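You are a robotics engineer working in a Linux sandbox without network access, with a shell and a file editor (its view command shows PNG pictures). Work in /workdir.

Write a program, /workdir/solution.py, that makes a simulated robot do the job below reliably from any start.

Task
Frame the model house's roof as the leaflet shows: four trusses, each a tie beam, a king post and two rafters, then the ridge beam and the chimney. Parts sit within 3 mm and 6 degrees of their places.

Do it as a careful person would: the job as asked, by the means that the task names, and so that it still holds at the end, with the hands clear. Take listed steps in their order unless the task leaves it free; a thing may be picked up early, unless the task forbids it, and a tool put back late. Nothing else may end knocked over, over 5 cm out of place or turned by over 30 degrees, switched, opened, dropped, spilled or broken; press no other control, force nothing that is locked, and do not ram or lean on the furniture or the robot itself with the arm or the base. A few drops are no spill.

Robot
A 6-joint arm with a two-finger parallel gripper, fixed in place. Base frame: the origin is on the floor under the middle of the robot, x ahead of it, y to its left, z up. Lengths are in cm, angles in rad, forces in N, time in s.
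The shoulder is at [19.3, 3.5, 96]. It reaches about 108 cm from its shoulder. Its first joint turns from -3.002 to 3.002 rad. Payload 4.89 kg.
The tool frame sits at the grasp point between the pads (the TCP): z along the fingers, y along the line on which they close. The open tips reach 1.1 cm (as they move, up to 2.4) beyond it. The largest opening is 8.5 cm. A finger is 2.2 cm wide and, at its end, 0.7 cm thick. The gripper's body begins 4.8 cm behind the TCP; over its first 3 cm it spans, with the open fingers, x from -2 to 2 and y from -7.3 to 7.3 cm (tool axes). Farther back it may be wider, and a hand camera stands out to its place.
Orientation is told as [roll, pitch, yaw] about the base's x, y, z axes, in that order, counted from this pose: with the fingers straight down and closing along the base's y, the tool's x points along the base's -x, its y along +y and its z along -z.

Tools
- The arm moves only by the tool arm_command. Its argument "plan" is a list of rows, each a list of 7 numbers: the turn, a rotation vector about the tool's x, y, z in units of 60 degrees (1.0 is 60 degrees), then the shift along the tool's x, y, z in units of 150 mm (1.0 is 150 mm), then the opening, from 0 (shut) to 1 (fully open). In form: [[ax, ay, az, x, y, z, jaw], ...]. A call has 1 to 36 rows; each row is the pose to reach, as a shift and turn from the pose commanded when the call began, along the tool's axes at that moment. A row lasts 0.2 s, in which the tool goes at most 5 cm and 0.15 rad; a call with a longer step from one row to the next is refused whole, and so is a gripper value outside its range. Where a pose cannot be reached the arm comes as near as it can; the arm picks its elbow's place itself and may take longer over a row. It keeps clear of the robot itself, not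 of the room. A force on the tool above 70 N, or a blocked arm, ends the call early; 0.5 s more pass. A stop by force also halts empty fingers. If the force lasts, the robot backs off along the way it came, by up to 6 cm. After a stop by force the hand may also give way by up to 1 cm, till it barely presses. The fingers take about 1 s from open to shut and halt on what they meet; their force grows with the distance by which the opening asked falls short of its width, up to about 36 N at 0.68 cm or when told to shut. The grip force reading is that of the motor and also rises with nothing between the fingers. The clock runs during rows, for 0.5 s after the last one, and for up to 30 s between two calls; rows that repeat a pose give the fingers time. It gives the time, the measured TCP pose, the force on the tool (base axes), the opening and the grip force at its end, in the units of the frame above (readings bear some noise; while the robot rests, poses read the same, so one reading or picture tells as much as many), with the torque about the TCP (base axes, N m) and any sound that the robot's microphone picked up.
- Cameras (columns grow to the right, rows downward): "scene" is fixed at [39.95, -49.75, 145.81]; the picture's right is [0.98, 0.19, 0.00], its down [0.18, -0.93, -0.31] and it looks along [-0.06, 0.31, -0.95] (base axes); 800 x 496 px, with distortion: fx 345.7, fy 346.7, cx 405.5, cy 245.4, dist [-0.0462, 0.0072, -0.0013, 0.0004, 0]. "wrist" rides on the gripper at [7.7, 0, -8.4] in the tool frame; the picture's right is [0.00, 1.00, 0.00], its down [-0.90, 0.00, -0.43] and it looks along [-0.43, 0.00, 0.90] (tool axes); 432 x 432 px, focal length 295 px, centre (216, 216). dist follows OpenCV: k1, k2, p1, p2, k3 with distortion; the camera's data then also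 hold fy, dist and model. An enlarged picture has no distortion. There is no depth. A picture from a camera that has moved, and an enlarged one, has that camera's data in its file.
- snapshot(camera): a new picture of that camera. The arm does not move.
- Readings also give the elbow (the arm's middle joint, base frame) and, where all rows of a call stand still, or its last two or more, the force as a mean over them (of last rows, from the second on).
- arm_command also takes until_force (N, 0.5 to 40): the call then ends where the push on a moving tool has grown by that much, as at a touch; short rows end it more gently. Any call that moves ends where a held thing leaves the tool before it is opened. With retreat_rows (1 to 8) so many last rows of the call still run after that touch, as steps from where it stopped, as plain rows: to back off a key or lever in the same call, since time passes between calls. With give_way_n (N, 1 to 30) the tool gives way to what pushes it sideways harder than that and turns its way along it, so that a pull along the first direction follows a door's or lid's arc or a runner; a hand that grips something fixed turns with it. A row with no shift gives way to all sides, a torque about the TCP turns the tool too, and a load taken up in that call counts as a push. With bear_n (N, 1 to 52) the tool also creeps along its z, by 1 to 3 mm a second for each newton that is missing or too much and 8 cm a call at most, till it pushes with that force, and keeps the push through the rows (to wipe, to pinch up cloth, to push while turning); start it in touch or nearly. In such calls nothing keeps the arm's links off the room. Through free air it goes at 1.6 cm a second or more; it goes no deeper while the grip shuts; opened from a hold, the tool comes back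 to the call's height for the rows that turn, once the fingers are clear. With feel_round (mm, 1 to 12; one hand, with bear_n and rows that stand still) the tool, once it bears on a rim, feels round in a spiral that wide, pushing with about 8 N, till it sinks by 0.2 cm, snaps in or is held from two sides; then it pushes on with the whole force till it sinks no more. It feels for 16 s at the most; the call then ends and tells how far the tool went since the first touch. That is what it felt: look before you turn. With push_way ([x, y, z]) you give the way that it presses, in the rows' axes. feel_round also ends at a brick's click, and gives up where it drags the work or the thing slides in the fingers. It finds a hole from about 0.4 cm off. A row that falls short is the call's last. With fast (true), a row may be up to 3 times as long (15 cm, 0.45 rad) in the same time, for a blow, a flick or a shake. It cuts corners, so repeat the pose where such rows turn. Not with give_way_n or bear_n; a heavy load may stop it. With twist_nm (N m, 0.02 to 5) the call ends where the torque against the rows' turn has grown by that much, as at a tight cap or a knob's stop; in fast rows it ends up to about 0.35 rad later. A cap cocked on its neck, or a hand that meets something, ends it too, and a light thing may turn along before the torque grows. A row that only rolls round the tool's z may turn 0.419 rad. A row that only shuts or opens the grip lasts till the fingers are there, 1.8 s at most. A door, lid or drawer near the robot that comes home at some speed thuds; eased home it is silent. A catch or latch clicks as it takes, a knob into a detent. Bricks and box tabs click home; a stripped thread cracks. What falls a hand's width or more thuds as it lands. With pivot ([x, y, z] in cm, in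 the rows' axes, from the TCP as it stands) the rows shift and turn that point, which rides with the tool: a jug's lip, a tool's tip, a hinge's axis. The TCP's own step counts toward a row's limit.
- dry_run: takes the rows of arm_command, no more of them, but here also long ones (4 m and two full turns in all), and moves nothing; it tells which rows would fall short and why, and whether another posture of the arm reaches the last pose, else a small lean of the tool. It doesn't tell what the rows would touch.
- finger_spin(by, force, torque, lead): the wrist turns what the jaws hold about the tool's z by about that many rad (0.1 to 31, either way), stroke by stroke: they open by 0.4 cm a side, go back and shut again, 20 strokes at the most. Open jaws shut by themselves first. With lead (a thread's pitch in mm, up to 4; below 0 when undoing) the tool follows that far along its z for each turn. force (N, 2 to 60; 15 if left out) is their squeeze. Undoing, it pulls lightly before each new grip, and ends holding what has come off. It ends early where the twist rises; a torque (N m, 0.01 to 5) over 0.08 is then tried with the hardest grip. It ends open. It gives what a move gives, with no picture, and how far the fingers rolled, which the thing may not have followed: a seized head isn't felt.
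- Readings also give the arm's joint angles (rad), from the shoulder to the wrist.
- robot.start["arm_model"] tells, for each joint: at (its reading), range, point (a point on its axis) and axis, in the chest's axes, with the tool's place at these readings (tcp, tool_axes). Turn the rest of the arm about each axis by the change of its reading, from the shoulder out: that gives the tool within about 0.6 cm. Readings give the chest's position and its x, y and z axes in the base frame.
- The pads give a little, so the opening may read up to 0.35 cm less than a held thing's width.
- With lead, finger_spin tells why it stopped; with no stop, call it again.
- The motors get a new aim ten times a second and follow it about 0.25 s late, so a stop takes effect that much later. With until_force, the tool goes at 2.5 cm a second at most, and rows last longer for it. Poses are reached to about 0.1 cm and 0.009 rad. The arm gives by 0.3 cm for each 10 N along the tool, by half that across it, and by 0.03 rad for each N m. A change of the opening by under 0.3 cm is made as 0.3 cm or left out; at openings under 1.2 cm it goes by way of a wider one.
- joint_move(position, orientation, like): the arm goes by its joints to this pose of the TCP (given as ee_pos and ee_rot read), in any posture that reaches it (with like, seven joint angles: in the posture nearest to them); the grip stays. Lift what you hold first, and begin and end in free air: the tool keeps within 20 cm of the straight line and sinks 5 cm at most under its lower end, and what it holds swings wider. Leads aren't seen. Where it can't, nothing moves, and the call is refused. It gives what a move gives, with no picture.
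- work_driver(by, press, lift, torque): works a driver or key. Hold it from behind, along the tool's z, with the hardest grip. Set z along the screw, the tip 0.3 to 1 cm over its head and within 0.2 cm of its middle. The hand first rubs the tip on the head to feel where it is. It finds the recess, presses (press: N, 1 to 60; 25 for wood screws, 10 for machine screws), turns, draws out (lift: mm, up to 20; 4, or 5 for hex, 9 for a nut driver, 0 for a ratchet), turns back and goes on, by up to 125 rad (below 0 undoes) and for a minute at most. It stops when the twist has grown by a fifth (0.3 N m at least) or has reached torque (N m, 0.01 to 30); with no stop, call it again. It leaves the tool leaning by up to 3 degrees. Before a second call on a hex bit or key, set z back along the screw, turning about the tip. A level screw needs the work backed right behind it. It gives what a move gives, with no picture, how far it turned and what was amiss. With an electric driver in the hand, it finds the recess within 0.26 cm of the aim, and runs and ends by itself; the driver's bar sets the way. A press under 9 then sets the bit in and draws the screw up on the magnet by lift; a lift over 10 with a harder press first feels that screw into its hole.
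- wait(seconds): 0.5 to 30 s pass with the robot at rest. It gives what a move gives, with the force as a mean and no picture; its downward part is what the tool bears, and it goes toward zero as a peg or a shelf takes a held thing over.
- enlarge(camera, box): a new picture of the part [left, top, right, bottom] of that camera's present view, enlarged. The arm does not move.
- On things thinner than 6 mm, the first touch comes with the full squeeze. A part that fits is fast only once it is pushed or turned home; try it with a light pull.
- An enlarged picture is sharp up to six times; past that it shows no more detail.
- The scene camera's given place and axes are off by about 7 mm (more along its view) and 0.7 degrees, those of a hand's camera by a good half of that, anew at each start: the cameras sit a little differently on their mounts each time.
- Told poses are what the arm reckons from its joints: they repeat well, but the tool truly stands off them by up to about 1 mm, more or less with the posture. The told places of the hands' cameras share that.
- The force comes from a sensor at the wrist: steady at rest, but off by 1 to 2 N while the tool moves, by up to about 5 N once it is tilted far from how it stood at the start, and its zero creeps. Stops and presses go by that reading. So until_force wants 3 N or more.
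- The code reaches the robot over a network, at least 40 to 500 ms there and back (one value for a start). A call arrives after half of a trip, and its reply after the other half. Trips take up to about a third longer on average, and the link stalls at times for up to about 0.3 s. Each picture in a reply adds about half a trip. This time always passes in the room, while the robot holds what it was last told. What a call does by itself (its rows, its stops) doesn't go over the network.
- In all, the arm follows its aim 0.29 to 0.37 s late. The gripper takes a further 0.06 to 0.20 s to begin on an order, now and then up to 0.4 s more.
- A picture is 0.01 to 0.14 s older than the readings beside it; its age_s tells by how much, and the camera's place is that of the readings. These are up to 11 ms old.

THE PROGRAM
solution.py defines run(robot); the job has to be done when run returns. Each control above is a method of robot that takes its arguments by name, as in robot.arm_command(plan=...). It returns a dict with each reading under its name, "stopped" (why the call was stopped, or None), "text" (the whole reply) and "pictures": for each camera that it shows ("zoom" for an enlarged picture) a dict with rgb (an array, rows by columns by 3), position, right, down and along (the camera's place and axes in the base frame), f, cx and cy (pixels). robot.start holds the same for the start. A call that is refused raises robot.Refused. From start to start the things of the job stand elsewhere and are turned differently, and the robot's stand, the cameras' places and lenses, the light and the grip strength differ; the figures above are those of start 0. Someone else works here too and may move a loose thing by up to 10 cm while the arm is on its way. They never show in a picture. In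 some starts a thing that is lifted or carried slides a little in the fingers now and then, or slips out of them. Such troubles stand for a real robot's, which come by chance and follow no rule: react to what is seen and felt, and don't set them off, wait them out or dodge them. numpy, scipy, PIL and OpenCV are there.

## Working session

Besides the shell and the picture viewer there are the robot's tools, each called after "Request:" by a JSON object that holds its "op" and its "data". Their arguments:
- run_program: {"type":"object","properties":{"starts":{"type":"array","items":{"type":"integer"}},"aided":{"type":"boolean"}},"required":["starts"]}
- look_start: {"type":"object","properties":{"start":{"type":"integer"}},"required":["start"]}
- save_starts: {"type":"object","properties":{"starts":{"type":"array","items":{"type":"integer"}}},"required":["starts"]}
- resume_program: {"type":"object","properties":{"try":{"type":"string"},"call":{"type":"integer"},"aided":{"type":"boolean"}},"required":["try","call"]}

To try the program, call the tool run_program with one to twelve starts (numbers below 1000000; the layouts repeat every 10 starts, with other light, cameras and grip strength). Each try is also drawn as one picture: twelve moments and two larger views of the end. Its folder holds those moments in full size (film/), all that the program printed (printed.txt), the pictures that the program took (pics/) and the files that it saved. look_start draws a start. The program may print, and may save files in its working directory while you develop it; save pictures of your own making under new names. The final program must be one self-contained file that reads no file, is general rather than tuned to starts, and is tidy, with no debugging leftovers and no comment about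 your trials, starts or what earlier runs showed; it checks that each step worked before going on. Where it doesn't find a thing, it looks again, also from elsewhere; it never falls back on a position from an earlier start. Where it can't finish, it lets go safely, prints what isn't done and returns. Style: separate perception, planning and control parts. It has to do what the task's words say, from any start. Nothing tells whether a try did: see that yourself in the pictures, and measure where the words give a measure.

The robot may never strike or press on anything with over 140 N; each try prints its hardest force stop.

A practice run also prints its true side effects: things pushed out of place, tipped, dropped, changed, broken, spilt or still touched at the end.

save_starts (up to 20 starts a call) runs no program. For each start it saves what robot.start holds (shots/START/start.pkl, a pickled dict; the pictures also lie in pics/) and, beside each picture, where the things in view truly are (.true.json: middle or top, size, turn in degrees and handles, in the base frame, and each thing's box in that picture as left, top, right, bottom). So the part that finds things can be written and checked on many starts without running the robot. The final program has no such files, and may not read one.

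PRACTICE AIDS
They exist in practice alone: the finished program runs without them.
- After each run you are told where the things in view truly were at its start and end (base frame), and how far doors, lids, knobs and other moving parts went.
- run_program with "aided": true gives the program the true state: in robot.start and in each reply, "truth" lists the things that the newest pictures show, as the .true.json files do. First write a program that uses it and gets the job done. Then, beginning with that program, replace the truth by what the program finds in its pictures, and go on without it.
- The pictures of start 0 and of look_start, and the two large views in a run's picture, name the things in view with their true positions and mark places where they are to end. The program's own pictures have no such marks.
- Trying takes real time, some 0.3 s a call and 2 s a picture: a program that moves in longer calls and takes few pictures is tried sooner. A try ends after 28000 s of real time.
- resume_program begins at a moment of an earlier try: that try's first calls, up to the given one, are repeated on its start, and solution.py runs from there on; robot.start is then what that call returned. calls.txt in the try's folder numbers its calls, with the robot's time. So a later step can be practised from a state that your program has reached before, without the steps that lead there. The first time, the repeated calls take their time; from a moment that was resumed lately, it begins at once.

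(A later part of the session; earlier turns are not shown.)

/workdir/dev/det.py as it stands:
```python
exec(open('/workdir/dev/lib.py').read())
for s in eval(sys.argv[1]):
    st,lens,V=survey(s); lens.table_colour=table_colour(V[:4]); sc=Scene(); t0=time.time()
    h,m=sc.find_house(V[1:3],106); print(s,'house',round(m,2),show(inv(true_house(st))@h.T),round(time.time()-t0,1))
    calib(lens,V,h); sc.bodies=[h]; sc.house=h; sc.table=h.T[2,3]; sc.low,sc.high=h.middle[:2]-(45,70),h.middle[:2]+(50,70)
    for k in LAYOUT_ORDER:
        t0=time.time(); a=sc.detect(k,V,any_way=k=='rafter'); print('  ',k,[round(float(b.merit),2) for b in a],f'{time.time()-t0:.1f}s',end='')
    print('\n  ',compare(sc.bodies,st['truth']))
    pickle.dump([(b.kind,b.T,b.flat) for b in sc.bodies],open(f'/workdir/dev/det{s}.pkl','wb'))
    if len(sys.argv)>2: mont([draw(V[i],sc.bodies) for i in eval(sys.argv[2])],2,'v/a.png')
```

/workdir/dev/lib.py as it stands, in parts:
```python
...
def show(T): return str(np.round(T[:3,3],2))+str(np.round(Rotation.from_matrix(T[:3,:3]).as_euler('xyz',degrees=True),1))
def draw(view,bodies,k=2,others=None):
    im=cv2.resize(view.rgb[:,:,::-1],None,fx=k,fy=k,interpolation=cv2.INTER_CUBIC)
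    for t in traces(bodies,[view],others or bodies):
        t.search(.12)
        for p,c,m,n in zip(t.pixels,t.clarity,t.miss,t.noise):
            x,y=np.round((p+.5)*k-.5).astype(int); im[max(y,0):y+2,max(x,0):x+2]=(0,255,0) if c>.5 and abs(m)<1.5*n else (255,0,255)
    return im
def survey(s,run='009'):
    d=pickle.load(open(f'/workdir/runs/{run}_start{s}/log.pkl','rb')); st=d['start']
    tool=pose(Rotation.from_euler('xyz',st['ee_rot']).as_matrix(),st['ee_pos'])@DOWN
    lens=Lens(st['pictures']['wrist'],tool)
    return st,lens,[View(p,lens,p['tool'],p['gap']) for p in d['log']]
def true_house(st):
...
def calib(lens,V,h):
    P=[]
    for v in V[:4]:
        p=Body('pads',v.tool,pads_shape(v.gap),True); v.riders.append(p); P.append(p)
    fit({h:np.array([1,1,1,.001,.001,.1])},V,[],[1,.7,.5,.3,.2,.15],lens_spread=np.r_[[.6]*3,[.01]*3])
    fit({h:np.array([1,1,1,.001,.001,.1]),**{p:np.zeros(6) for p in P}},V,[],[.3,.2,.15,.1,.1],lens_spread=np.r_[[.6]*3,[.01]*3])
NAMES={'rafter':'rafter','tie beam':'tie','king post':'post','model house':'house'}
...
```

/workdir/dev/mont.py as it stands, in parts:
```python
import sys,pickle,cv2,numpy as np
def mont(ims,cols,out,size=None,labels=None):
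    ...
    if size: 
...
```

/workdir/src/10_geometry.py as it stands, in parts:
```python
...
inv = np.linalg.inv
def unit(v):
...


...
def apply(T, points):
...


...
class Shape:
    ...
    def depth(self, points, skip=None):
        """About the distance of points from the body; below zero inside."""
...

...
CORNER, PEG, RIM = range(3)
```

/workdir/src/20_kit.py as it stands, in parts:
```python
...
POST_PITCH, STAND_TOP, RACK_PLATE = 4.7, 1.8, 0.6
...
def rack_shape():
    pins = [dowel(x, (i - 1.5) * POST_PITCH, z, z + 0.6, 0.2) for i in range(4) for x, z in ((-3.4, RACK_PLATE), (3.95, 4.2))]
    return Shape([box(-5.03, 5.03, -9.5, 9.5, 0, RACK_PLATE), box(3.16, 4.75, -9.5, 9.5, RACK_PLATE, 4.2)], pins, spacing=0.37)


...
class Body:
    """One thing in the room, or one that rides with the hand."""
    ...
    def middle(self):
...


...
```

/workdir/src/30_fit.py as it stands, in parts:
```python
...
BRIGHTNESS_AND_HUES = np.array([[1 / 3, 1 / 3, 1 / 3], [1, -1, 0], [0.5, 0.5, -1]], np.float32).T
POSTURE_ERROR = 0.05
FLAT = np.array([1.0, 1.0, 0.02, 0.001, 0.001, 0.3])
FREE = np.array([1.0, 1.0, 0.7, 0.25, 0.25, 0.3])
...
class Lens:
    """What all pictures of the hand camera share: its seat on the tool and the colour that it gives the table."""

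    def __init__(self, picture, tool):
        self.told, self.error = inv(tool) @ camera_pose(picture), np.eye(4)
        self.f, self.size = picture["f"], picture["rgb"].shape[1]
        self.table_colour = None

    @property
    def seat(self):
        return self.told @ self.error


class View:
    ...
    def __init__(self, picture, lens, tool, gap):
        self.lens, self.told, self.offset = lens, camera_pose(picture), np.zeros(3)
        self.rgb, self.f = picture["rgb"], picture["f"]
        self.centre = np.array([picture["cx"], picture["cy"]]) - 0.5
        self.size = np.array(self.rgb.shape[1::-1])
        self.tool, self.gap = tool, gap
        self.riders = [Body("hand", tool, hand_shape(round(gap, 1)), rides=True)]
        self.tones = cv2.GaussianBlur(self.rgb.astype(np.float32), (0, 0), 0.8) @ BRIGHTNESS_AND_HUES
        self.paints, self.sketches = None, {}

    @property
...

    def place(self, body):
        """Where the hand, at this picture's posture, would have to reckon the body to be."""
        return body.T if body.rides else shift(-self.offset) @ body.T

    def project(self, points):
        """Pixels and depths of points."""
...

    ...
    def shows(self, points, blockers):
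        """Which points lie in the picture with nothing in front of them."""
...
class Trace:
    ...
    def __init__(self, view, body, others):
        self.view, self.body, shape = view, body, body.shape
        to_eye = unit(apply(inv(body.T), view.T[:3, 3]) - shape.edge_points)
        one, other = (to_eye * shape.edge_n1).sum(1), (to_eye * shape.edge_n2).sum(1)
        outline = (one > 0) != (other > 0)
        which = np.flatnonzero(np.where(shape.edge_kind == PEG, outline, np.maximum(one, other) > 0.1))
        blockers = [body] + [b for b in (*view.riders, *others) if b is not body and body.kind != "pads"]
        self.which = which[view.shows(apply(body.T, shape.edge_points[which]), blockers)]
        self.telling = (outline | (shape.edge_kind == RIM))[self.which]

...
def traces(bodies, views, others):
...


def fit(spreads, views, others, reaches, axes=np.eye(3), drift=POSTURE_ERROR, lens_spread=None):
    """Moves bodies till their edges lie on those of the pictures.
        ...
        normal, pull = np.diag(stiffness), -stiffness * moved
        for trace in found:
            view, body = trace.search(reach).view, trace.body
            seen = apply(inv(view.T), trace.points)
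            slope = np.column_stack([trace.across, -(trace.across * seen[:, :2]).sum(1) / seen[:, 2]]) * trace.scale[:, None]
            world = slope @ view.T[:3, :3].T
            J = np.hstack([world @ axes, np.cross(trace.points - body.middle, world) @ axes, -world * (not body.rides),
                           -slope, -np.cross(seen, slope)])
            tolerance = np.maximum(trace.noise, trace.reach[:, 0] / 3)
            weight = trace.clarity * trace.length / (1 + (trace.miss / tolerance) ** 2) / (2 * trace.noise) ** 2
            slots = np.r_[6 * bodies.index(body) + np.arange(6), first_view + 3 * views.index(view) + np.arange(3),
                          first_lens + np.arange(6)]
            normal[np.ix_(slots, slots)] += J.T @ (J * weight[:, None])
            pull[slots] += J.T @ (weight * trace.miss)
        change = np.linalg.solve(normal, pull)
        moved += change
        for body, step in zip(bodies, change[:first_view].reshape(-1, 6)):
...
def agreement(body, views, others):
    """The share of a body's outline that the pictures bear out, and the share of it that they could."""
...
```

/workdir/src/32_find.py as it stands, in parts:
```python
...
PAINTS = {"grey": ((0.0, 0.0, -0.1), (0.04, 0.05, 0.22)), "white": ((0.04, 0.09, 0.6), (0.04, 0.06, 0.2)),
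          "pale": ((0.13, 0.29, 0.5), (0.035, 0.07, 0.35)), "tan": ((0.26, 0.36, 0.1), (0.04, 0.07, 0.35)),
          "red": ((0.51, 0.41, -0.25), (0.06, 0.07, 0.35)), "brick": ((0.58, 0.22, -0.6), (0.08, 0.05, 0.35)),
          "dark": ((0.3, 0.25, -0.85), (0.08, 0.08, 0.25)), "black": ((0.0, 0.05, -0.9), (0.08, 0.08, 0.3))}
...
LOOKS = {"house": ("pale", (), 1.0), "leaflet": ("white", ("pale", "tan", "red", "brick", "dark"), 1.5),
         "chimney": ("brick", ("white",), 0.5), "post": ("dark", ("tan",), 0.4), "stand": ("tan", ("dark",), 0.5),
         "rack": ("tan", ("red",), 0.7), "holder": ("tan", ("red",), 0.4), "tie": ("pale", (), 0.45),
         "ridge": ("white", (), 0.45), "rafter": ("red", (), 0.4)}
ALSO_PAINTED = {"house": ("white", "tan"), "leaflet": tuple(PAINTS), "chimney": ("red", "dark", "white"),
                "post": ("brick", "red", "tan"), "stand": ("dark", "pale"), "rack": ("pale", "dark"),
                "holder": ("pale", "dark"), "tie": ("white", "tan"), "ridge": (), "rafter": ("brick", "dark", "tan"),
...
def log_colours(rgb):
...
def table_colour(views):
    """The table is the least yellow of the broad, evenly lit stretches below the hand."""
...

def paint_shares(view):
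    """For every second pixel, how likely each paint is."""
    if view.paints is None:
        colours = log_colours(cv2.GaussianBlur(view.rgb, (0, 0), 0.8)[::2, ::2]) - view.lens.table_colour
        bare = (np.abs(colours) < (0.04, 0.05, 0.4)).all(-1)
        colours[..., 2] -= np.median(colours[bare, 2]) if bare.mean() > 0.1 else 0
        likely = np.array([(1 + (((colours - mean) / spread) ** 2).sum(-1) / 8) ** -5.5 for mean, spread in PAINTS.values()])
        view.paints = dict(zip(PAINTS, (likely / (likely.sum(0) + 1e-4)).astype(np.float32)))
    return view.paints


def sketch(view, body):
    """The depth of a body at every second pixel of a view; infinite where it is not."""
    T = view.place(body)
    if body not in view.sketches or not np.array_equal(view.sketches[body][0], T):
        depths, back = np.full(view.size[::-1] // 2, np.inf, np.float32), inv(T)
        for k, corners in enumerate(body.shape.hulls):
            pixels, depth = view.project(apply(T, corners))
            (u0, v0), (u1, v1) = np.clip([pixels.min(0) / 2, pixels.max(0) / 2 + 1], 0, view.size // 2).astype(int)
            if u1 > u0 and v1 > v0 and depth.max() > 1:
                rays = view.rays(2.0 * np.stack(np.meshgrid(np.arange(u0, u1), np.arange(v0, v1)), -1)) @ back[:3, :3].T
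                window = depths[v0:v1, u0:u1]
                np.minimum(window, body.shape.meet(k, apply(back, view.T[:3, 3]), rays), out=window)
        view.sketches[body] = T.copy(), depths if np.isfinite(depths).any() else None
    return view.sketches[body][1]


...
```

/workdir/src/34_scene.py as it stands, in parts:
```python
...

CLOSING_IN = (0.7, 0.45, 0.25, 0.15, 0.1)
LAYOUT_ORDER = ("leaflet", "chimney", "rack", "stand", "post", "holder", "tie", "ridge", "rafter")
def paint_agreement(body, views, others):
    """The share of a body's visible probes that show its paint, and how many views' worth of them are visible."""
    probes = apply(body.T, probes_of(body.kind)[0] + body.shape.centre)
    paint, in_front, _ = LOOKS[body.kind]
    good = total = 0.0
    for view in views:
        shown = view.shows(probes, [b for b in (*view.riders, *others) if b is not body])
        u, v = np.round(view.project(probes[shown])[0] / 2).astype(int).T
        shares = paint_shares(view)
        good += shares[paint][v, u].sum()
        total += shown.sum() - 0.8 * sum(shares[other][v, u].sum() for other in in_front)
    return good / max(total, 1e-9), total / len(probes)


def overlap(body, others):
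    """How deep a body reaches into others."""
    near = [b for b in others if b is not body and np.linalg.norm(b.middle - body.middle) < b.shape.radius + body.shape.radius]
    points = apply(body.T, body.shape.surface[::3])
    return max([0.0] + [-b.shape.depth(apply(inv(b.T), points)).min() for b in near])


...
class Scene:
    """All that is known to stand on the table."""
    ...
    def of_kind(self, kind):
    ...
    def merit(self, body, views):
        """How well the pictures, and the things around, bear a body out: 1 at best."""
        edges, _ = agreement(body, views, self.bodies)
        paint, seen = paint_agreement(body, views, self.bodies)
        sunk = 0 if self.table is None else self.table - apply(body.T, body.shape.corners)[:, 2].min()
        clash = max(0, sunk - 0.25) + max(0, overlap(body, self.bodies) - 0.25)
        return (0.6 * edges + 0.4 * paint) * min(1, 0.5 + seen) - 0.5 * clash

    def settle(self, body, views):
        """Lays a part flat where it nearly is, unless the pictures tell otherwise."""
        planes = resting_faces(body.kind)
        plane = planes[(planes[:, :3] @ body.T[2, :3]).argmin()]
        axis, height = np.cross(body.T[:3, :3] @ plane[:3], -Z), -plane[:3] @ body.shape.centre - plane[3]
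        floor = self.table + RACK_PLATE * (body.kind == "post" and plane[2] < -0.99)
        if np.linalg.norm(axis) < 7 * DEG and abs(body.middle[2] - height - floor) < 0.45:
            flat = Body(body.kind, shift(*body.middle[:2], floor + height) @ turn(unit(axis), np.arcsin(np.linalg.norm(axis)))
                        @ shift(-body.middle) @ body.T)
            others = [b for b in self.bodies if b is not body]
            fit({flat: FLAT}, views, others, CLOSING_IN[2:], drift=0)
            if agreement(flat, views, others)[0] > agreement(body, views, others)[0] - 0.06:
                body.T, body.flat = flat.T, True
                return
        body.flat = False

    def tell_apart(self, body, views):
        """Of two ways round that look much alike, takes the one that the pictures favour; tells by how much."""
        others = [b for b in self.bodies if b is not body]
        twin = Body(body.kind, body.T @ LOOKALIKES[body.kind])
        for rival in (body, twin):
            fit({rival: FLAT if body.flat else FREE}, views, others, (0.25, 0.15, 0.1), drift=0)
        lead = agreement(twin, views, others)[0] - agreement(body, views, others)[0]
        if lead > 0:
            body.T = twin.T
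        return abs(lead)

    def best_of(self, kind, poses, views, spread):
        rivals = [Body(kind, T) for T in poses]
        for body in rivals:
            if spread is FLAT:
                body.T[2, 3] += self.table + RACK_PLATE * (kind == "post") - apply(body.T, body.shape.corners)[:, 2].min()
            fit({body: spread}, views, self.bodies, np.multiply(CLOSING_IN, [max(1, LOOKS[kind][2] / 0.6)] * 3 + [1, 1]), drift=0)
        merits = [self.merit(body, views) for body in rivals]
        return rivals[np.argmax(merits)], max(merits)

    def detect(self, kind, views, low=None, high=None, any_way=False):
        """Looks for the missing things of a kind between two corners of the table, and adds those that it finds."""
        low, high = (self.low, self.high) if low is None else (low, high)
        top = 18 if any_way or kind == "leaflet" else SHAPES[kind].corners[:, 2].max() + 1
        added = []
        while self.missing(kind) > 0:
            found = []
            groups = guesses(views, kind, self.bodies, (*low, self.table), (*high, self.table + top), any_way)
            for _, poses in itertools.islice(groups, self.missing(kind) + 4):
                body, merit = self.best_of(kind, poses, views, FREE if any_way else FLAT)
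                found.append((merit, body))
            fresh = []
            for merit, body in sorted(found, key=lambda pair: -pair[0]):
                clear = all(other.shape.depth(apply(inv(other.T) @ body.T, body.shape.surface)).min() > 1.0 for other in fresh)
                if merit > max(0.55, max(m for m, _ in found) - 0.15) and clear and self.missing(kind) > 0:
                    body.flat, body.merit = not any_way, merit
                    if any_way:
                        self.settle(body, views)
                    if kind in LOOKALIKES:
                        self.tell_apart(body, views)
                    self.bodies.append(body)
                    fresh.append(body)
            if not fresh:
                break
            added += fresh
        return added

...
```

```bash
cd /workdir && export OMP_NUM_THREADS=1 OPENBLAS_NUM_THREADS=1 && python3 - <<'E'
s=open('/workdir/src/30_fit.py').read()
i=s.index("        to_eye = unit(apply(inv(body.T)"); j=s.index("    @property\n    def noise")
s=s[:i]+'''        to_eye = apply(inv(body.T), view.T[:3, 3]) - shape.edge_points
        grazing = np.clip(2.5 * np.linalg.norm(to_eye, axis=1) / view.f, 0.1, 0.35) * (shape.edge_kind != PEG)
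        one, other = ((unit(to_eye) * normal).sum(1) > grazing for normal in (shape.edge_n1, shape.edge_n2))
        which = np.flatnonzero(np.where(shape.edge_kind == PEG, one != other, one | other))
        blockers = [body] + [b for b in (*view.riders, *others) if b is not body and body.kind != "pads"]
        self.which = which[view.shows(apply(body.T, shape.edge_points[which]), blockers)]
        self.outline = (one != other)[self.which]
        self.telling = self.outline | (shape.edge_kind[self.which] == RIM)

    def search(self, reach):
        """Looks across each edge, reach cm to either side, for the nearest clear step.

        From afar that is where the body's paint ends, from near by it is any step in tone.
        """
        view, T, shape = self.view, self.view.place(self.body), self.body.shape
        self.points = apply(T, shape.edge_points[self.which])
        self.pixels, depth = view.project(self.points)
        self.scale = view.f / np.maximum(depth, 1)
        along, outward = (view.project(self.points + 0.01 * way[self.which] @ T[:3, :3].T)[0] - self.pixels
                          for way in (shape.edge_along, shape.edge_n1 + shape.edge_n2))
        self.length = np.minimum(1, 100 * np.linalg.norm(along, axis=1) / self.scale)
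        along = unit(along)
        self.across = along[:, ::-1] * (1, -1)
        self.across *= np.where((self.across * outward).sum(1) < 0, -1, 1)[:, None]
        self.reach = np.clip(reach * self.scale, 2.0, 60)[:, None]
        span = np.arange(-int(self.reach.max()) - 3, int(self.reach.max()) + 4)
        line = self.pixels[:, None] + span[:, None] * self.across[:, None]

        def profile(layer, zoom=1.0):
            return sum(cv2.remap(layer, (zoom * (line + side * along[:, None])).astype(np.float32), None, cv2.INTER_LINEAR,
                                 borderMode=cv2.BORDER_REPLICATE) for side in (-1.5, 0, 1.5)) / 3

        if reach > BY_PAINT:
            paint = profile(view.paints[LOOKS[self.body.kind][0]], 0.5)
            step = 0.5 * np.maximum(paint[:, :-2] - paint[:, 2:], 0) * (self.outline & (shape.edge_kind[self.which] == CORNER))[:, None]
        else:
            tones = profile(view.tones)
            step = np.linalg.norm(tones[:, 2:] - tones[:, :-2], axis=2) / (tones[:, 1:-1, 0] + 30)
        before, here, after, span = step[:, :-2], step[:, 1:-1], step[:, 2:], span[2:-2]
        merit = ((here >= before) & (here > after) & (np.abs(span) <= self.reach)) * np.minimum(here, 0.2)
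        best = np.arange(len(merit)), (merit * np.exp(-(span / self.reach) ** 2)).argmax(1)
        before, here, after = before[best], here[best], after[best]
        self.miss = span[best[1]] + np.clip((before - after) / np.minimum(before - 2 * here + after, -1e-9) / 2, -0.5, 0.5)
        self.clarity = (merit[best] > 0) * here ** 4 / (here ** 4 + 0.07 ** 4)
        return self

'''+s[j:]
s=s.replace("POSTURE_ERROR = 0.05\n","POSTURE_ERROR, BY_PAINT = 0.05, 0.5\n")
s=s.replace("        self.paints, self.sketches = None, {}\n","        self.sketches = {}\n")
s=s.replace('''    def place(self, body):''','''    @functools.cached_property
    def paints(self):
        return paint_shares(self.rgb, self.lens.table_colour)

    def place(self, body):''')
s=s.replace("tolerance = np.maximum(trace.noise, trace.reach[:, 0] / 3)","tolerance = np.maximum(trace.noise, trace.reach[:, 0] / (1.5 if reach > BY_PAINT else 3))")
open('/workdir/src/30_fit.py','w').write(s)
s=open('/workdir/src/32_find.py').read()
i=s.index("def paint_shares"); j=s.index("def sketch")
s=s[:i]+'''def paint_shares(rgb, table):
    """For every second pixel, how likely each paint is."""
    colours = log_colours(cv2.GaussianBlur(rgb, (0, 0), 0.8)[::2, ::2]) - table
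    bare = (np.abs(colours) < (0.04, 0.05, 0.4)).all(-1)
    colours[..., 2] -= np.median(colours[bare, 2]) if bare.mean() > 0.1 else 0
    likely = np.array([(1 + (((colours - mean) / spread) ** 2).sum(-1) / 8) ** -5.5 for mean, spread in PAINTS.values()])
    return dict(zip(PAINTS, (likely / (likely.sum(0) + 1e-4)).astype(np.float32)))


'''+s[j:]
s=s.replace("paint_shares(view)","view.paints").replace('"stand": ("dark", "pale")','"stand": ("pale",)')
open('/workdir/src/32_find.py','w').write(s)
s=open('/workdir/src/34_scene.py').read()
s=s.replace("paint_shares(view)","view.paints")
s=s.replace("CLOSING_IN = (0.7, 0.45, 0.25, 0.15, 0.1)","FROM_AFAR, FROM_NEAR = (1.4, 1.0, 0.6), (0.35, 0.25, 0.15, 0.1)")
s=s.replace("CLOSING_IN[2:]","FROM_NEAR").replace("np.multiply(CLOSING_IN, [max(1, LOOKS[kind][2] / 0.6)] * 3 + [1, 1])","(2.5,) * (LOOKS[kind][2] >= 1) + FROM_AFAR + FROM_NEAR")
s=s.replace('''def overlap(body, others):
    """How deep a body reaches into others."""
    near = [b for b in others if b is not body and np.linalg.norm(b.middle - body.middle) < b.shape.radius + body.shape.radius]
    points = apply(body.T, body.shape.surface[::3])
    return max([0.0] + [-b.shape.depth(apply(inv(b.T), points)).min() for b in near])
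''','''def clearance(body, others):
    """How far a body is from the nearest of the others; below zero where it reaches into one."""
    near = [b for b in others if b is not body and np.linalg.norm(b.middle - body.middle) < b.shape.radius + body.shape.radius]
    points = apply(body.T, body.shape.surface[::3])
    return min([9.0] + [b.shape.depth(apply(inv(b.T), points)).min() for b in near])
''')
s=s.replace('''        sunk = 0 if self.table is None else self.table - apply(body.T, body.shape.corners)[:, 2].min()
        clash = max(0, sunk - 0.25) + max(0, overlap(body, self.bodies) - 0.25)
        return (0.6 * edges + 0.4 * paint) * min(1, 0.5 + seen) - 0.5 * clash
''','''        gap = 0 if self.table is None else min(apply(body.T, body.shape.corners)[:, 2].min() - self.table,
                                               clearance(body, self.bodies) + RACK_PLATE * 2 * (body.kind == "post"))
        return (0.6 * edges + 0.4 * paint) * min(1, 0.5 + seen) - 0.5 * max(0, -gap - 0.3) - 0.15 * np.clip(gap - 0.6, 0, 2)
''')
s=s.replace('''        lead = agreement(twin, views, others)[0] - agreement(body, views, others)[0]
''','''        (share, size), (twin_share, twin_size) = (agreement(rival, views, others) for rival in (body, twin))
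        lead = ((twin_share - 0.35) * twin_size - (share - 0.35) * size) / max(size, twin_size, 1e-9)
''')
s=s.replace("clear = all(other.shape.depth(apply(inv(other.T) @ body.T, body.shape.surface)).min() > 1.0 for other in fresh)","clear = clearance(body, fresh) > 1.0")
open('/workdir/src/34_scene.py','w').write(s)
s=open('/workdir/dev/lib.py').read()
s=s.replace("[1,.7,.5,.3,.2,.15],lens_spread","[1,.7,.45,.3,.2,.15],lens_spread").replace("[.3,.2,.15,.1,.1],lens_spread","[.4,.3,.2,.15,.1,.1,.1],lens_spread")
open('/workdir/dev/lib.py','w').write(s)
s=open('/workdir/dev/det.py').read()
s=s.replace("    calib(lens,V,h);","    calib(lens,V,h); print('   calibrated',show(inv(true_house(st))@h.T),show(lens.error),np.round(agreement(h,V,[]),2));")
s=s.replace("[(b.kind,b.T,b.flat) for b in sc.bodies]","([(b.kind,b.T,b.flat) for b in sc.bodies],lens.error,[v.offset for v in V])")
open('/workdir/dev/det.py','w').write(s)
E
python3 dev/det.py "[20]" "(2,5,1,7)"
```

```text
20 house 0.72 [-0.24  0.54  0.25][ 0.1 -0.   0.3] 1.4
   calibrated [-0.18  0.09  0.12][0.1 0.  0.1] [ 0.17 -0.37  0.06][ 0.1 -0.3  0.1] [ 0.8  16.39]
   leaflet [0.84] 1.4s   chimney [] 0.4s   rack [0.66, 0.62] 1.7s   stand [0.58] 0.5s   post [0.75, 0.74, 0.69, 0.63] 1.1s   holder [0.75] 0.3s   tie [0.8, 0.77, 0.75, 0.73] 1.8s   ridge [0.7] 1.1s   rafter [0.84, 0.84, 0.82, 0.76, 0.74, 0.71, 0.74] 10.0s
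   ['rafter [48.9, 29.4, 75.3] d=0.43 dy=1 tilt 82/87 m=0.84', 'rafter [81.0, 37.6, 74.7] d=17.64 dy=-25 tilt 3/90 m=0.82']
```

View /workdir/v/a.png

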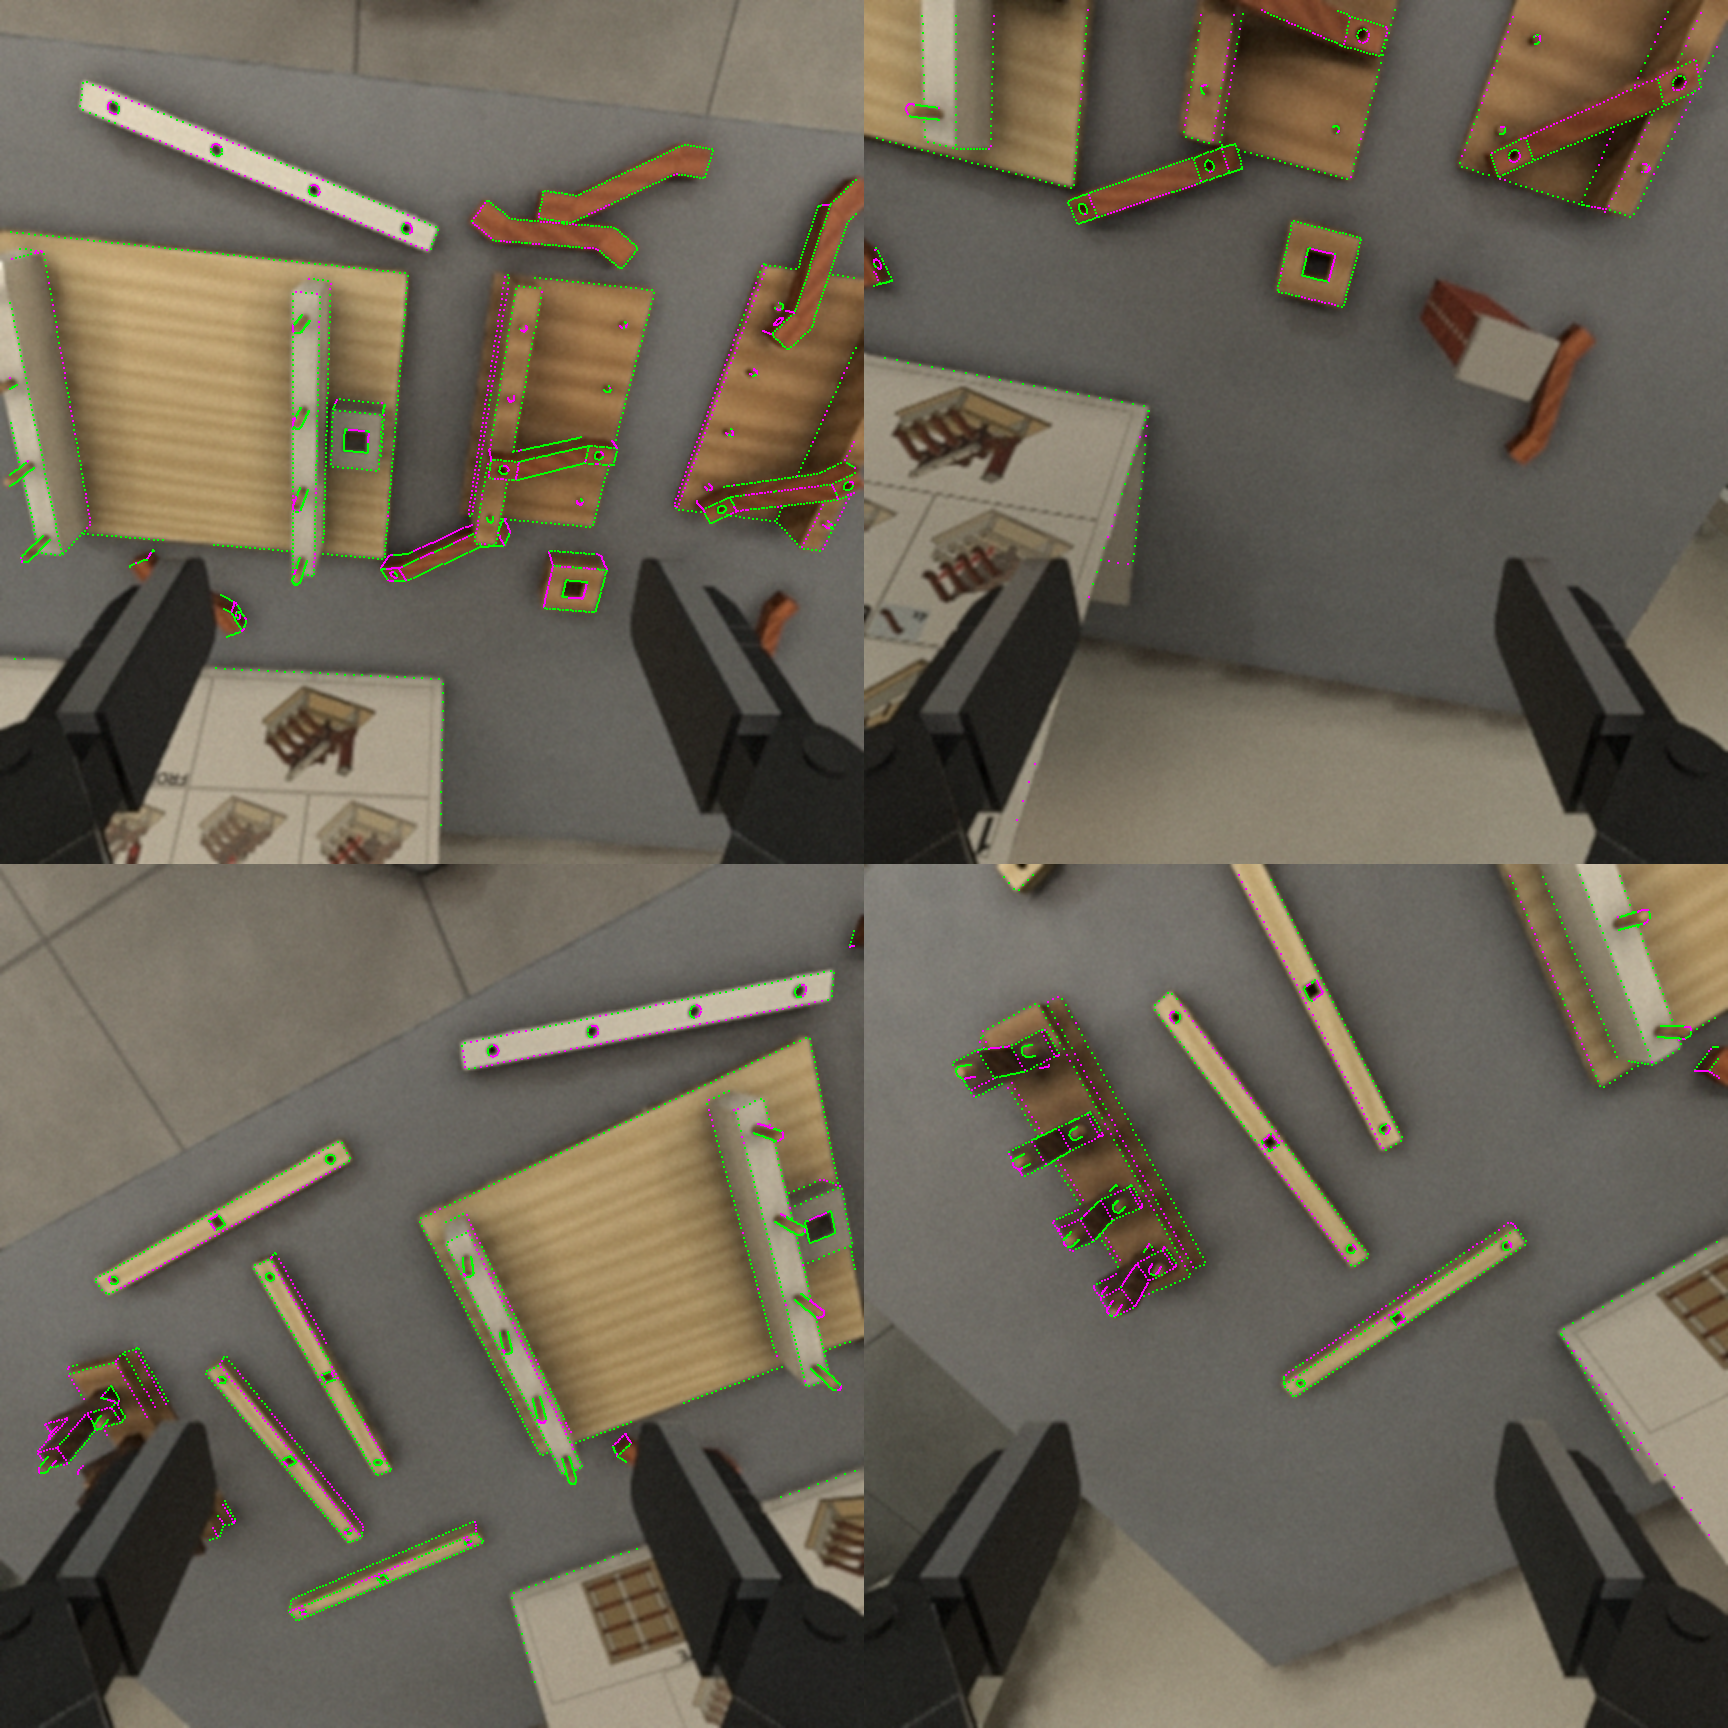

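```bash
cd /workdir && export OMP_NUM_THREADS=1 OPENBLAS_NUM_THREADS=1 && cat >> dev/lib.py <<'E'
def load_det(s):
    st,lens,V=survey(s); lens.table_colour=table_colour(V[:4]); sc=Scene()
    B,lens.error,O=pickle.load(open(f'/workdir/dev/det{s}.pkl','rb'))
    for v,o in zip(V,O): v.offset=o
    for k,T,f in B: b=Body(k,T); b.flat=f; sc.bodies.append(b)
    sc.house=sc.bodies[0]; sc.table=sc.house.T[2,3]; sc.low,sc.high=sc.house.middle[:2]-(45,70),sc.house.middle[:2]+(50,70)
    return st,lens,V,sc
E
cat > dev/t.py <<'E'
exec(open('/workdir/dev/lib.py').read())
st,lens,V,sc=load_det(20); e0=lens.error.copy(); T0=[b.T.copy() for b in sc.bodies]
B=[b for b in sc.bodies if b.kind in('house','tie','ridge','holder','rafter')]; f0=[v.f for v in V]
for k in (.985,.99,.995,1,1.005,1.01):
    lens.error=e0.copy()
    for b,T in zip(sc.bodies,T0): b.T=T.copy()
    for v,f in zip(V,f0): v.f=f*k; v.offset=np.zeros(3)
    fit({b:np.array([1,1,1,.002,.002,.1]) if b.flat else FREE for b in B},V,sc.bodies,[.3,.2,.15,.1,.1,.1],lens_spread=np.r_[[.6]*3,[.01]*3])
    print(k,show(lens.error),np.std([v.offset for v in V]).round(3),[round(float(agreement(b,V,sc.bodies)[0]),2) for b in B[:7]],np.array([b.T[2,3] for b in B[:7]]))
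    if k==1:
        T=traces(B,V[:9],sc.bodies); A=[];y=[]
        for t in T:
            t.search(.2); ok=(t.clarity>.7)&(np.abs(t.miss)<2); q=(t.pixels-215.5)/295; r2=(q**2).sum(1); rad=(q*t.across).sum(1)*295
            A.append(np.c_[rad,rad*r2,t.across,t.outline][ok]); y.append(t.miss[ok])
        print('radial',np.linalg.lstsq(np.vstack(A),np.concatenate(y),rcond=None)[0],np.concatenate(y).std())
E
python3 dev/t.py
```

```text
0.985 [ 0.2  -0.36  0.51][ 0.2 -0.3  0.1] 0.03 [0.79, 0.74, 0.7, 0.69, 0.62, 0.62, 0.52] [74.181 74.178 74.874 74.697 74.764 74.704 74.984]
0.99 [ 0.2  -0.41  0.35][ 0.2 -0.3  0.1] 0.03 [0.8, 0.74, 0.7, 0.7, 0.63, 0.64, 0.54] [74.158 74.149 74.84  74.685 74.741 74.695 74.954]
0.995 [ 0.2  -0.44  0.18][ 0.1 -0.3  0.1] 0.029 [0.8, 0.73, 0.71, 0.7, 0.63, 0.65, 0.56] [74.137 74.112 74.801 74.686 74.732 74.682 74.926]
1 [ 0.2  -0.47  0.02][ 0.1 -0.3  0.1] 0.03 [0.8, 0.73, 0.7, 0.7, 0.64, 0.66, 0.57] [74.12  74.075 74.765 74.658 74.71  74.665 74.903]
radial [-0.001  0.001 -0.034 -0.041  0.199] 0.6105744604114773
1.005 [ 0.2  -0.51 -0.15][ 0.1 -0.3  0.1] 0.032 [0.8, 0.72, 0.7, 0.7, 0.64, 0.66, 0.58] [74.104 74.039 74.72  74.626 74.676 74.633 74.87 ]
1.01 [ 0.21 -0.55 -0.32][ 0.  -0.3  0.1] 0.034 [0.8, 0.72, 0.69, 0.71, 0.65, 0.66, 0.59] [74.086 73.999 74.685 74.599 74.641 74.617 74.834]
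```

```bash
cd /workdir && export OMP_NUM_THREADS=1 OPENBLAS_NUM_THREADS=1 && sed -i 's/box(-5.03, 5.03, -9.5, 9.5, 0, RACK_PLATE)/box(-5.03, 5.9, -9.5, 9.5, 0, RACK_PLATE)/' src/20_kit.py && (python3 dev/det.py "[1,12,13,24,25]" > /tmp/a.txt & python3 dev/det.py "[26,17,18,9,20]" > /tmp/b.txt; wait; cat /tmp/a.txt /tmp/b.txt)
```

```text
1 house 0.61 [ 0.25 -0.57 -0.28][-0.   0.  -0.2] 1.5
   calibrated [ 0.42 -0.28 -0.41][ 0.1  0.1 -0. ] [-0.02 -0.17 -0.17][ 0.3  0.3 -0.2] [ 0.69 18.79]
   leaflet [0.85] 1.6s   chimney [] 0.5s   rack [0.69, 0.62] 2.1s   stand [] 0.4s   post [0.66, 0.66, 0.63] 2.0s   holder [0.7] 0.4s   tie [0.71, 0.66, 0.63, 0.63] 1.8s   ridge [0.72] 0.8s   rafter [0.86, 0.84, 0.8, 0.66] 5.6s
   ['house [62.2, 46.6, 77.8] d=0.63 dy=-0 tilt 0/0 m=1.00', 'rafter [30.4, 48.5, 75.2] d=17.01 dy=90 tilt 96/97 m=0.80', 'rafter [40.7, 43.4, 74.7] d=21.75 dy=148 tilt 87/90 m=0.84', 'rafter [41.5, 64.6, 75.3] d=0.88 dy=0 tilt 87/90 m=0.84', 'rafter [15.6, 53.7, 74.7] d=8.89 dy=17 tilt 96/90 m=0.80', 'rafter [15.9, 79.0, 74.7] d=16.86 dy=-41 tilt 96/90 m=0.66', 'rafter [19.9, 61.2, 75.3] d=0.84 dy=1 tilt 96/90 m=0.80', 'rafter [32.5, 82.2, 74.7] d=0.95 dy=1 tilt 96/90 m=0.66', 'rafter [37.8, 73.3, 75.1] d=0.93 dy=0 tilt 86/87 m=0.86', 'tie [69.1, 29.7, 74.7] d=0.65 dy=0 tilt 0/0 m=0.71', 'post [81.3, 13.6, 79.5] d=5.05 dy=9 tilt 0/0 m=0.63', 'tie [68.7, 22.3, 74.7] d=0.66 dy=0 tilt 0/0 m=0.66', 'post [84.5, 17.0, 79.5] d=0.81 dy=9 tilt 0/0 m=0.63', 'tie [73.8, 18.2, 74.7] d=0.68 dy=0 tilt 0/0 m=0.63', 'post [87.7, 20.5, 79.5] d=0.71 dy=2 tilt 0/0 m=0.66', 'tie [90.4, 8.0, 74.7] d=0.63 dy=-1 tilt 0/0 m=0.63']
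12 house 0.72 [-0.07 -0.1  -0.01][ 0.   0.  -0.4] 1.2
   calibrated [ 0.05 -0.01  0.18][-0.1 -0.2  0.1] [-0.08  0.11 -0.2 ][-0.1  0.1 -0.5] [ 0.84 15.44]
   leaflet [0.85] 1.4s   chimney [0.84] 0.4s   rack [0.75, 0.61] 2.2s   stand [0.64] 0.3s   post [0.87, 0.75, 0.75, 0.65] 2.0s   holder [0.82] 0.2s   tie [0.85, 0.83, 0.83, 0.82] 2.0s   ridge [] 0.9s   rafter [0.91, 0.84, 0.84, 0.82, 0.87, 0.84, 0.79, 0.79] 6.4s
   []
13 house 0.59 [-0.28  0.62 -1.41][ 0.1 -0.  -0.2] 1.4
   calibrated [0.19 0.17 0.1 ][-0.1 -0.  -0.6] [-0.47  0.57 -0.8 ][0.3 0.4 0.5] [ 0.45 17.92]
   leaflet [0.76] 1.3s   chimney [0.63] 0.4s   rack [0.71] 3.4s   stand [] 1.8s   post [0.73, 0.63, 0.61] 2.1s   holder [] 1.0s   tie [0.76, 0.74, 0.7, 0.68] 1.4s   ridge [] 0.7s   rafter [0.83, 0.68, 0.67, 0.65, 0.66, 0.56] 11.1s
   ['rafter [57.7, 67.4, 74.7] d=0.36 dy=0 tilt 88/90 m=0.65', 'rafter [26.3, 68.8, 77.2] d=0.41 dy=1 tilt 3/0 m=0.67', 'rafter [38.7, 81.8, 75.0] d=9.95 dy=85 tilt 20/87 m=0.56', 'rafter [31.4, 74.7, 75.8] d=0.51 dy=-3 tilt 20/26 m=0.56', 'rafter [14.9, 89.9, 74.7] d=0.47 dy=179 tilt 90/90 m=0.68', 'rafter [19.4, 61.9, 74.7] d=0.43 dy=-0 tilt 88/90 m=0.66', 'rafter [12.9, 61.4, 74.7] d=6.94 dy=11 tilt 88/90 m=0.66', 'rafter [31.3, 96.8, 75.1] d=0.40 dy=0 tilt 89/90 m=0.83', 'tie [56.2, 41.7, 74.7] d=0.39 dy=-1 tilt 0/0 m=0.68', 'post [77.8, 22.5, 79.5] d=0.48 dy=-0 tilt 0/0 m=0.73', 'tie [64.7, 39.9, 74.7] d=0.40 dy=-0 tilt 0/0 m=0.70', 'post [80.0, 26.7, 79.5] d=4.43 dy=2 tilt 0/0 m=0.61', 'tie [59.6, 22.1, 74.7] d=0.41 dy=-1 tilt 0/0 m=0.74', 'post [82.1, 30.9, 79.5] d=0.48 dy=2 tilt 0/0 m=0.61', 'tie [76.3, 40.8, 74.7] d=0.42 dy=0 tilt 0/0 m=0.76']
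24 house 0.69 [-0.66  0.58  0.14][ 0.   0.2 -0.1] 1.4
   calibrated [-0.04  0.1   0.15][0. 0. 0.] [-0.27 -0.37 -0.04][-0.1 -0.4 -0.1] [ 0.81 18.2 ]
   leaflet [0.87] 1.4s   chimney [0.65] 0.5s   rack [0.75, 0.68] 2.1s   stand [0.66] 0.3s   post [0.83, 0.83, 0.82, 0.63] 1.6s   holder [0.87] 0.3s   tie [0.92, 0.87, 0.86, 0.86] 1.9s   ridge [] 0.6s   rafter [0.91, 0.85, 0.85, 0.7, 0.65, 0.64, 0.82, 0.8] 13.8s
   ['rafter [23.7, 55.9, 74.7] d=0.43 dy=1 tilt 74/90 m=0.64', 'rafter [54.2, 81.7, 74.7] d=0.75 dy=-180 tilt 112/90 m=0.65', 'post [85.5, 19.4, 79.5] d=0.35 dy=10 tilt 0/0 m=0.63']
25 house 0.8 [-0.35  0.09 -0.19][ 0.   0.  -0.4] 1.3
   calibrated [-0.02 -0.06  0.01][-0.1  0.1 -0.4] [-0.3   0.17 -0.19][ 0.3 -0.1  0. ] [ 0.81 18.56]
   leaflet [0.84] 1.4s   chimney [0.67] 0.4s   rack [0.76, 0.71] 2.0s   stand [] 0.1s   post [0.74, 0.74, 0.69, 0.79] 1.8s   holder [0.8] 0.4s   tie [0.84, 0.82, 0.81, 0.8] 1.8s   ridge [] 0.8s   rafter [0.87, 0.87, 0.73, 0.85, 0.81, 0.73, 0.77, 0.62] 7.7s
   ['rafter [57.9, 69.2, 74.7] d=0.76 dy=-180 tilt 116/90 m=0.62', 'rafter [17.5, 56.1, 74.7] d=0.36 dy=2 tilt 75/90 m=0.73']
26 house 0.85 [ 0.18 -0.27  0.28][ 0.  -0.  -0.1] 1.5
   calibrated [0.01 0.   0.11][-0.  -0.  -0.2] [0.28 0.13 0.2 ][ 0.  -0.1  0.1] [ 0.85 17.32]
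   leaflet [0.87] 1.3s   chimney [0.84] 0.5s   rack [0.69, 0.69] 2.1s   stand [0.67] 0.7s   post [0.88, 0.82, 0.81, 0.8] 1.2s   holder [0.83] 0.3s   tie [0.9, 0.83, 0.79, 0.76] 1.8s   ridge [0.78] 1.1s   rafter [0.9, 0.88, 0.87, 0.81, 0.8, 0.78, 0.77, 0.77] 7.0s
   []
17 house 0.66 [-0.57  0.66 -0.38][ 0.1 -0.1 -0.3] 1.3
   calibrated [-0.21  0.1   0.1 ][ 0.1  0.1 -0.2] [-0.33 -0.26 -0.59][0.1 0.1 0.2] [ 0.77 16.94]
   leaflet [0.84] 1.4s   chimney [0.79] 0.3s   rack [0.77, 0.64] 2.1s   stand [] 0.5s   post [0.74, 0.73, 0.72, 0.7] 1.1s   holder [0.85] 1.0s   tie [0.84, 0.79, 0.77, 0.66] 2.7s   ridge [0.73] 1.2s   rafter [0.88, 0.81, 0.8, 0.86, 0.77, 0.71, 0.87, 0.83] 9.9s
   ['flip']
18 house 0.89 [-0.1  -0.25  0.26][-0.  -0.1 -0.5] 1.2
   calibrated [-0.06 -0.02  0.11][-0.1 -0.  -0.4] [-0.25  0.28  0.16][ 0.2  0.4 -0. ] [ 0.88 15.47]
   leaflet [0.86] 1.3s   chimney [0.79] 0.4s   rack [0.76, 0.71] 1.7s   stand [0.68] 0.4s   post [0.82, 0.82, 0.81, 0.79] 1.6s   holder [0.85] 0.3s   tie [0.9, 0.84, 0.84, 0.84] 1.8s   ridge [0.79] 1.3s   rafter [0.93, 0.89, 0.87, 0.85, 0.75, 0.74, 0.86, 0.67] 8.5s
   ['rafter [59.7, 21.6, 75.3] d=0.52 dy=-0 tilt 90/90 m=0.87']
9 house 0.69 [-0.35  0.71 -0.69][ 0.   0.1 -0.1] 1.3
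   calibrated [0.07 0.04 0.09][-0.   0.  -0.4] [ 0.15 -0.19 -0.69][ 0.  -0.5  0.1] [ 0.84 19.24]
   leaflet [0.87] 1.2s   chimney [] 0.3s   rack [0.7] 1.9s   stand [] 0.6s   post [0.83, 0.76, 0.75, 0.73] 1.1s   holder [0.82] 0.7s   tie [0.83, 0.82, 0.82, 0.79] 1.6s   ridge [] 0.6s   rafter [0.84, 0.83, 0.88, 0.86, 0.84, 0.81, 0.67, 0.6] 12.5s
   []
20 house 0.72 [-0.24  0.54  0.25][ 0.1 -0.   0.3] 1.3
   calibrated [-0.18  0.09  0.12][0.1 0.  0.1] [ 0.17 -0.37  0.06][ 0.1 -0.3  0.1] [ 0.8  16.39]
   leaflet [0.84] 1.4s   chimney [] 0.3s   rack [0.68, 0.65] 1.6s   stand [0.58] 0.5s   post [0.75, 0.74, 0.69, 0.63] 1.0s   holder [0.75] 0.3s   tie [0.8, 0.77, 0.75, 0.73] 1.7s   ridge [0.7] 1.1s   rafter [0.84, 0.84, 0.82, 0.75, 0.74, 0.71, 0.74] 10.0s
   ['rafter [48.9, 29.4, 75.3] d=0.43 dy=1 tilt 82/87 m=0.84', 'rafter [81.0, 37.6, 74.7] d=17.64 dy=-25 tilt 3/90 m=0.82']
```

```bash
cd /workdir && export OMP_NUM_THREADS=1 OPENBLAS_NUM_THREADS=1 && cat > dev/t.py <<'E'
exec(open('/workdir/dev/lib.py').read())
ims=[]
for s,k,n in ((18,'rack',0),(26,'rack',1),(12,'chimney',0),(18,'chimney',0),(18,'stand',0),(18,'ridge',0)):
    st,lens,V,sc=load_det(s); b=sc.of_kind(k)[n]
    W=sorted(V,key=lambda v:-agreement(b,[v],sc.bodies)[1])[:2]
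    for v in W:
        im=draw(v,[b],4,sc.bodies); c=(v.project(b.middle)[0]*4).astype(int); r=int(min(800,b.shape.radius*1.1*4*v.f/v.project(b.middle)[1]))
        im=cv2.copyMakeBorder(im,r,r,r,r,0)[max(0,c[1]):c[1]+2*r,max(0,c[0]):c[0]+2*r]; ims.append(cv2.resize(im,(440,440),interpolation=cv2.INTER_AREA))
mont(ims,4,'v/a.png')
E
python3 dev/t.py
```

```text
(no output)
```

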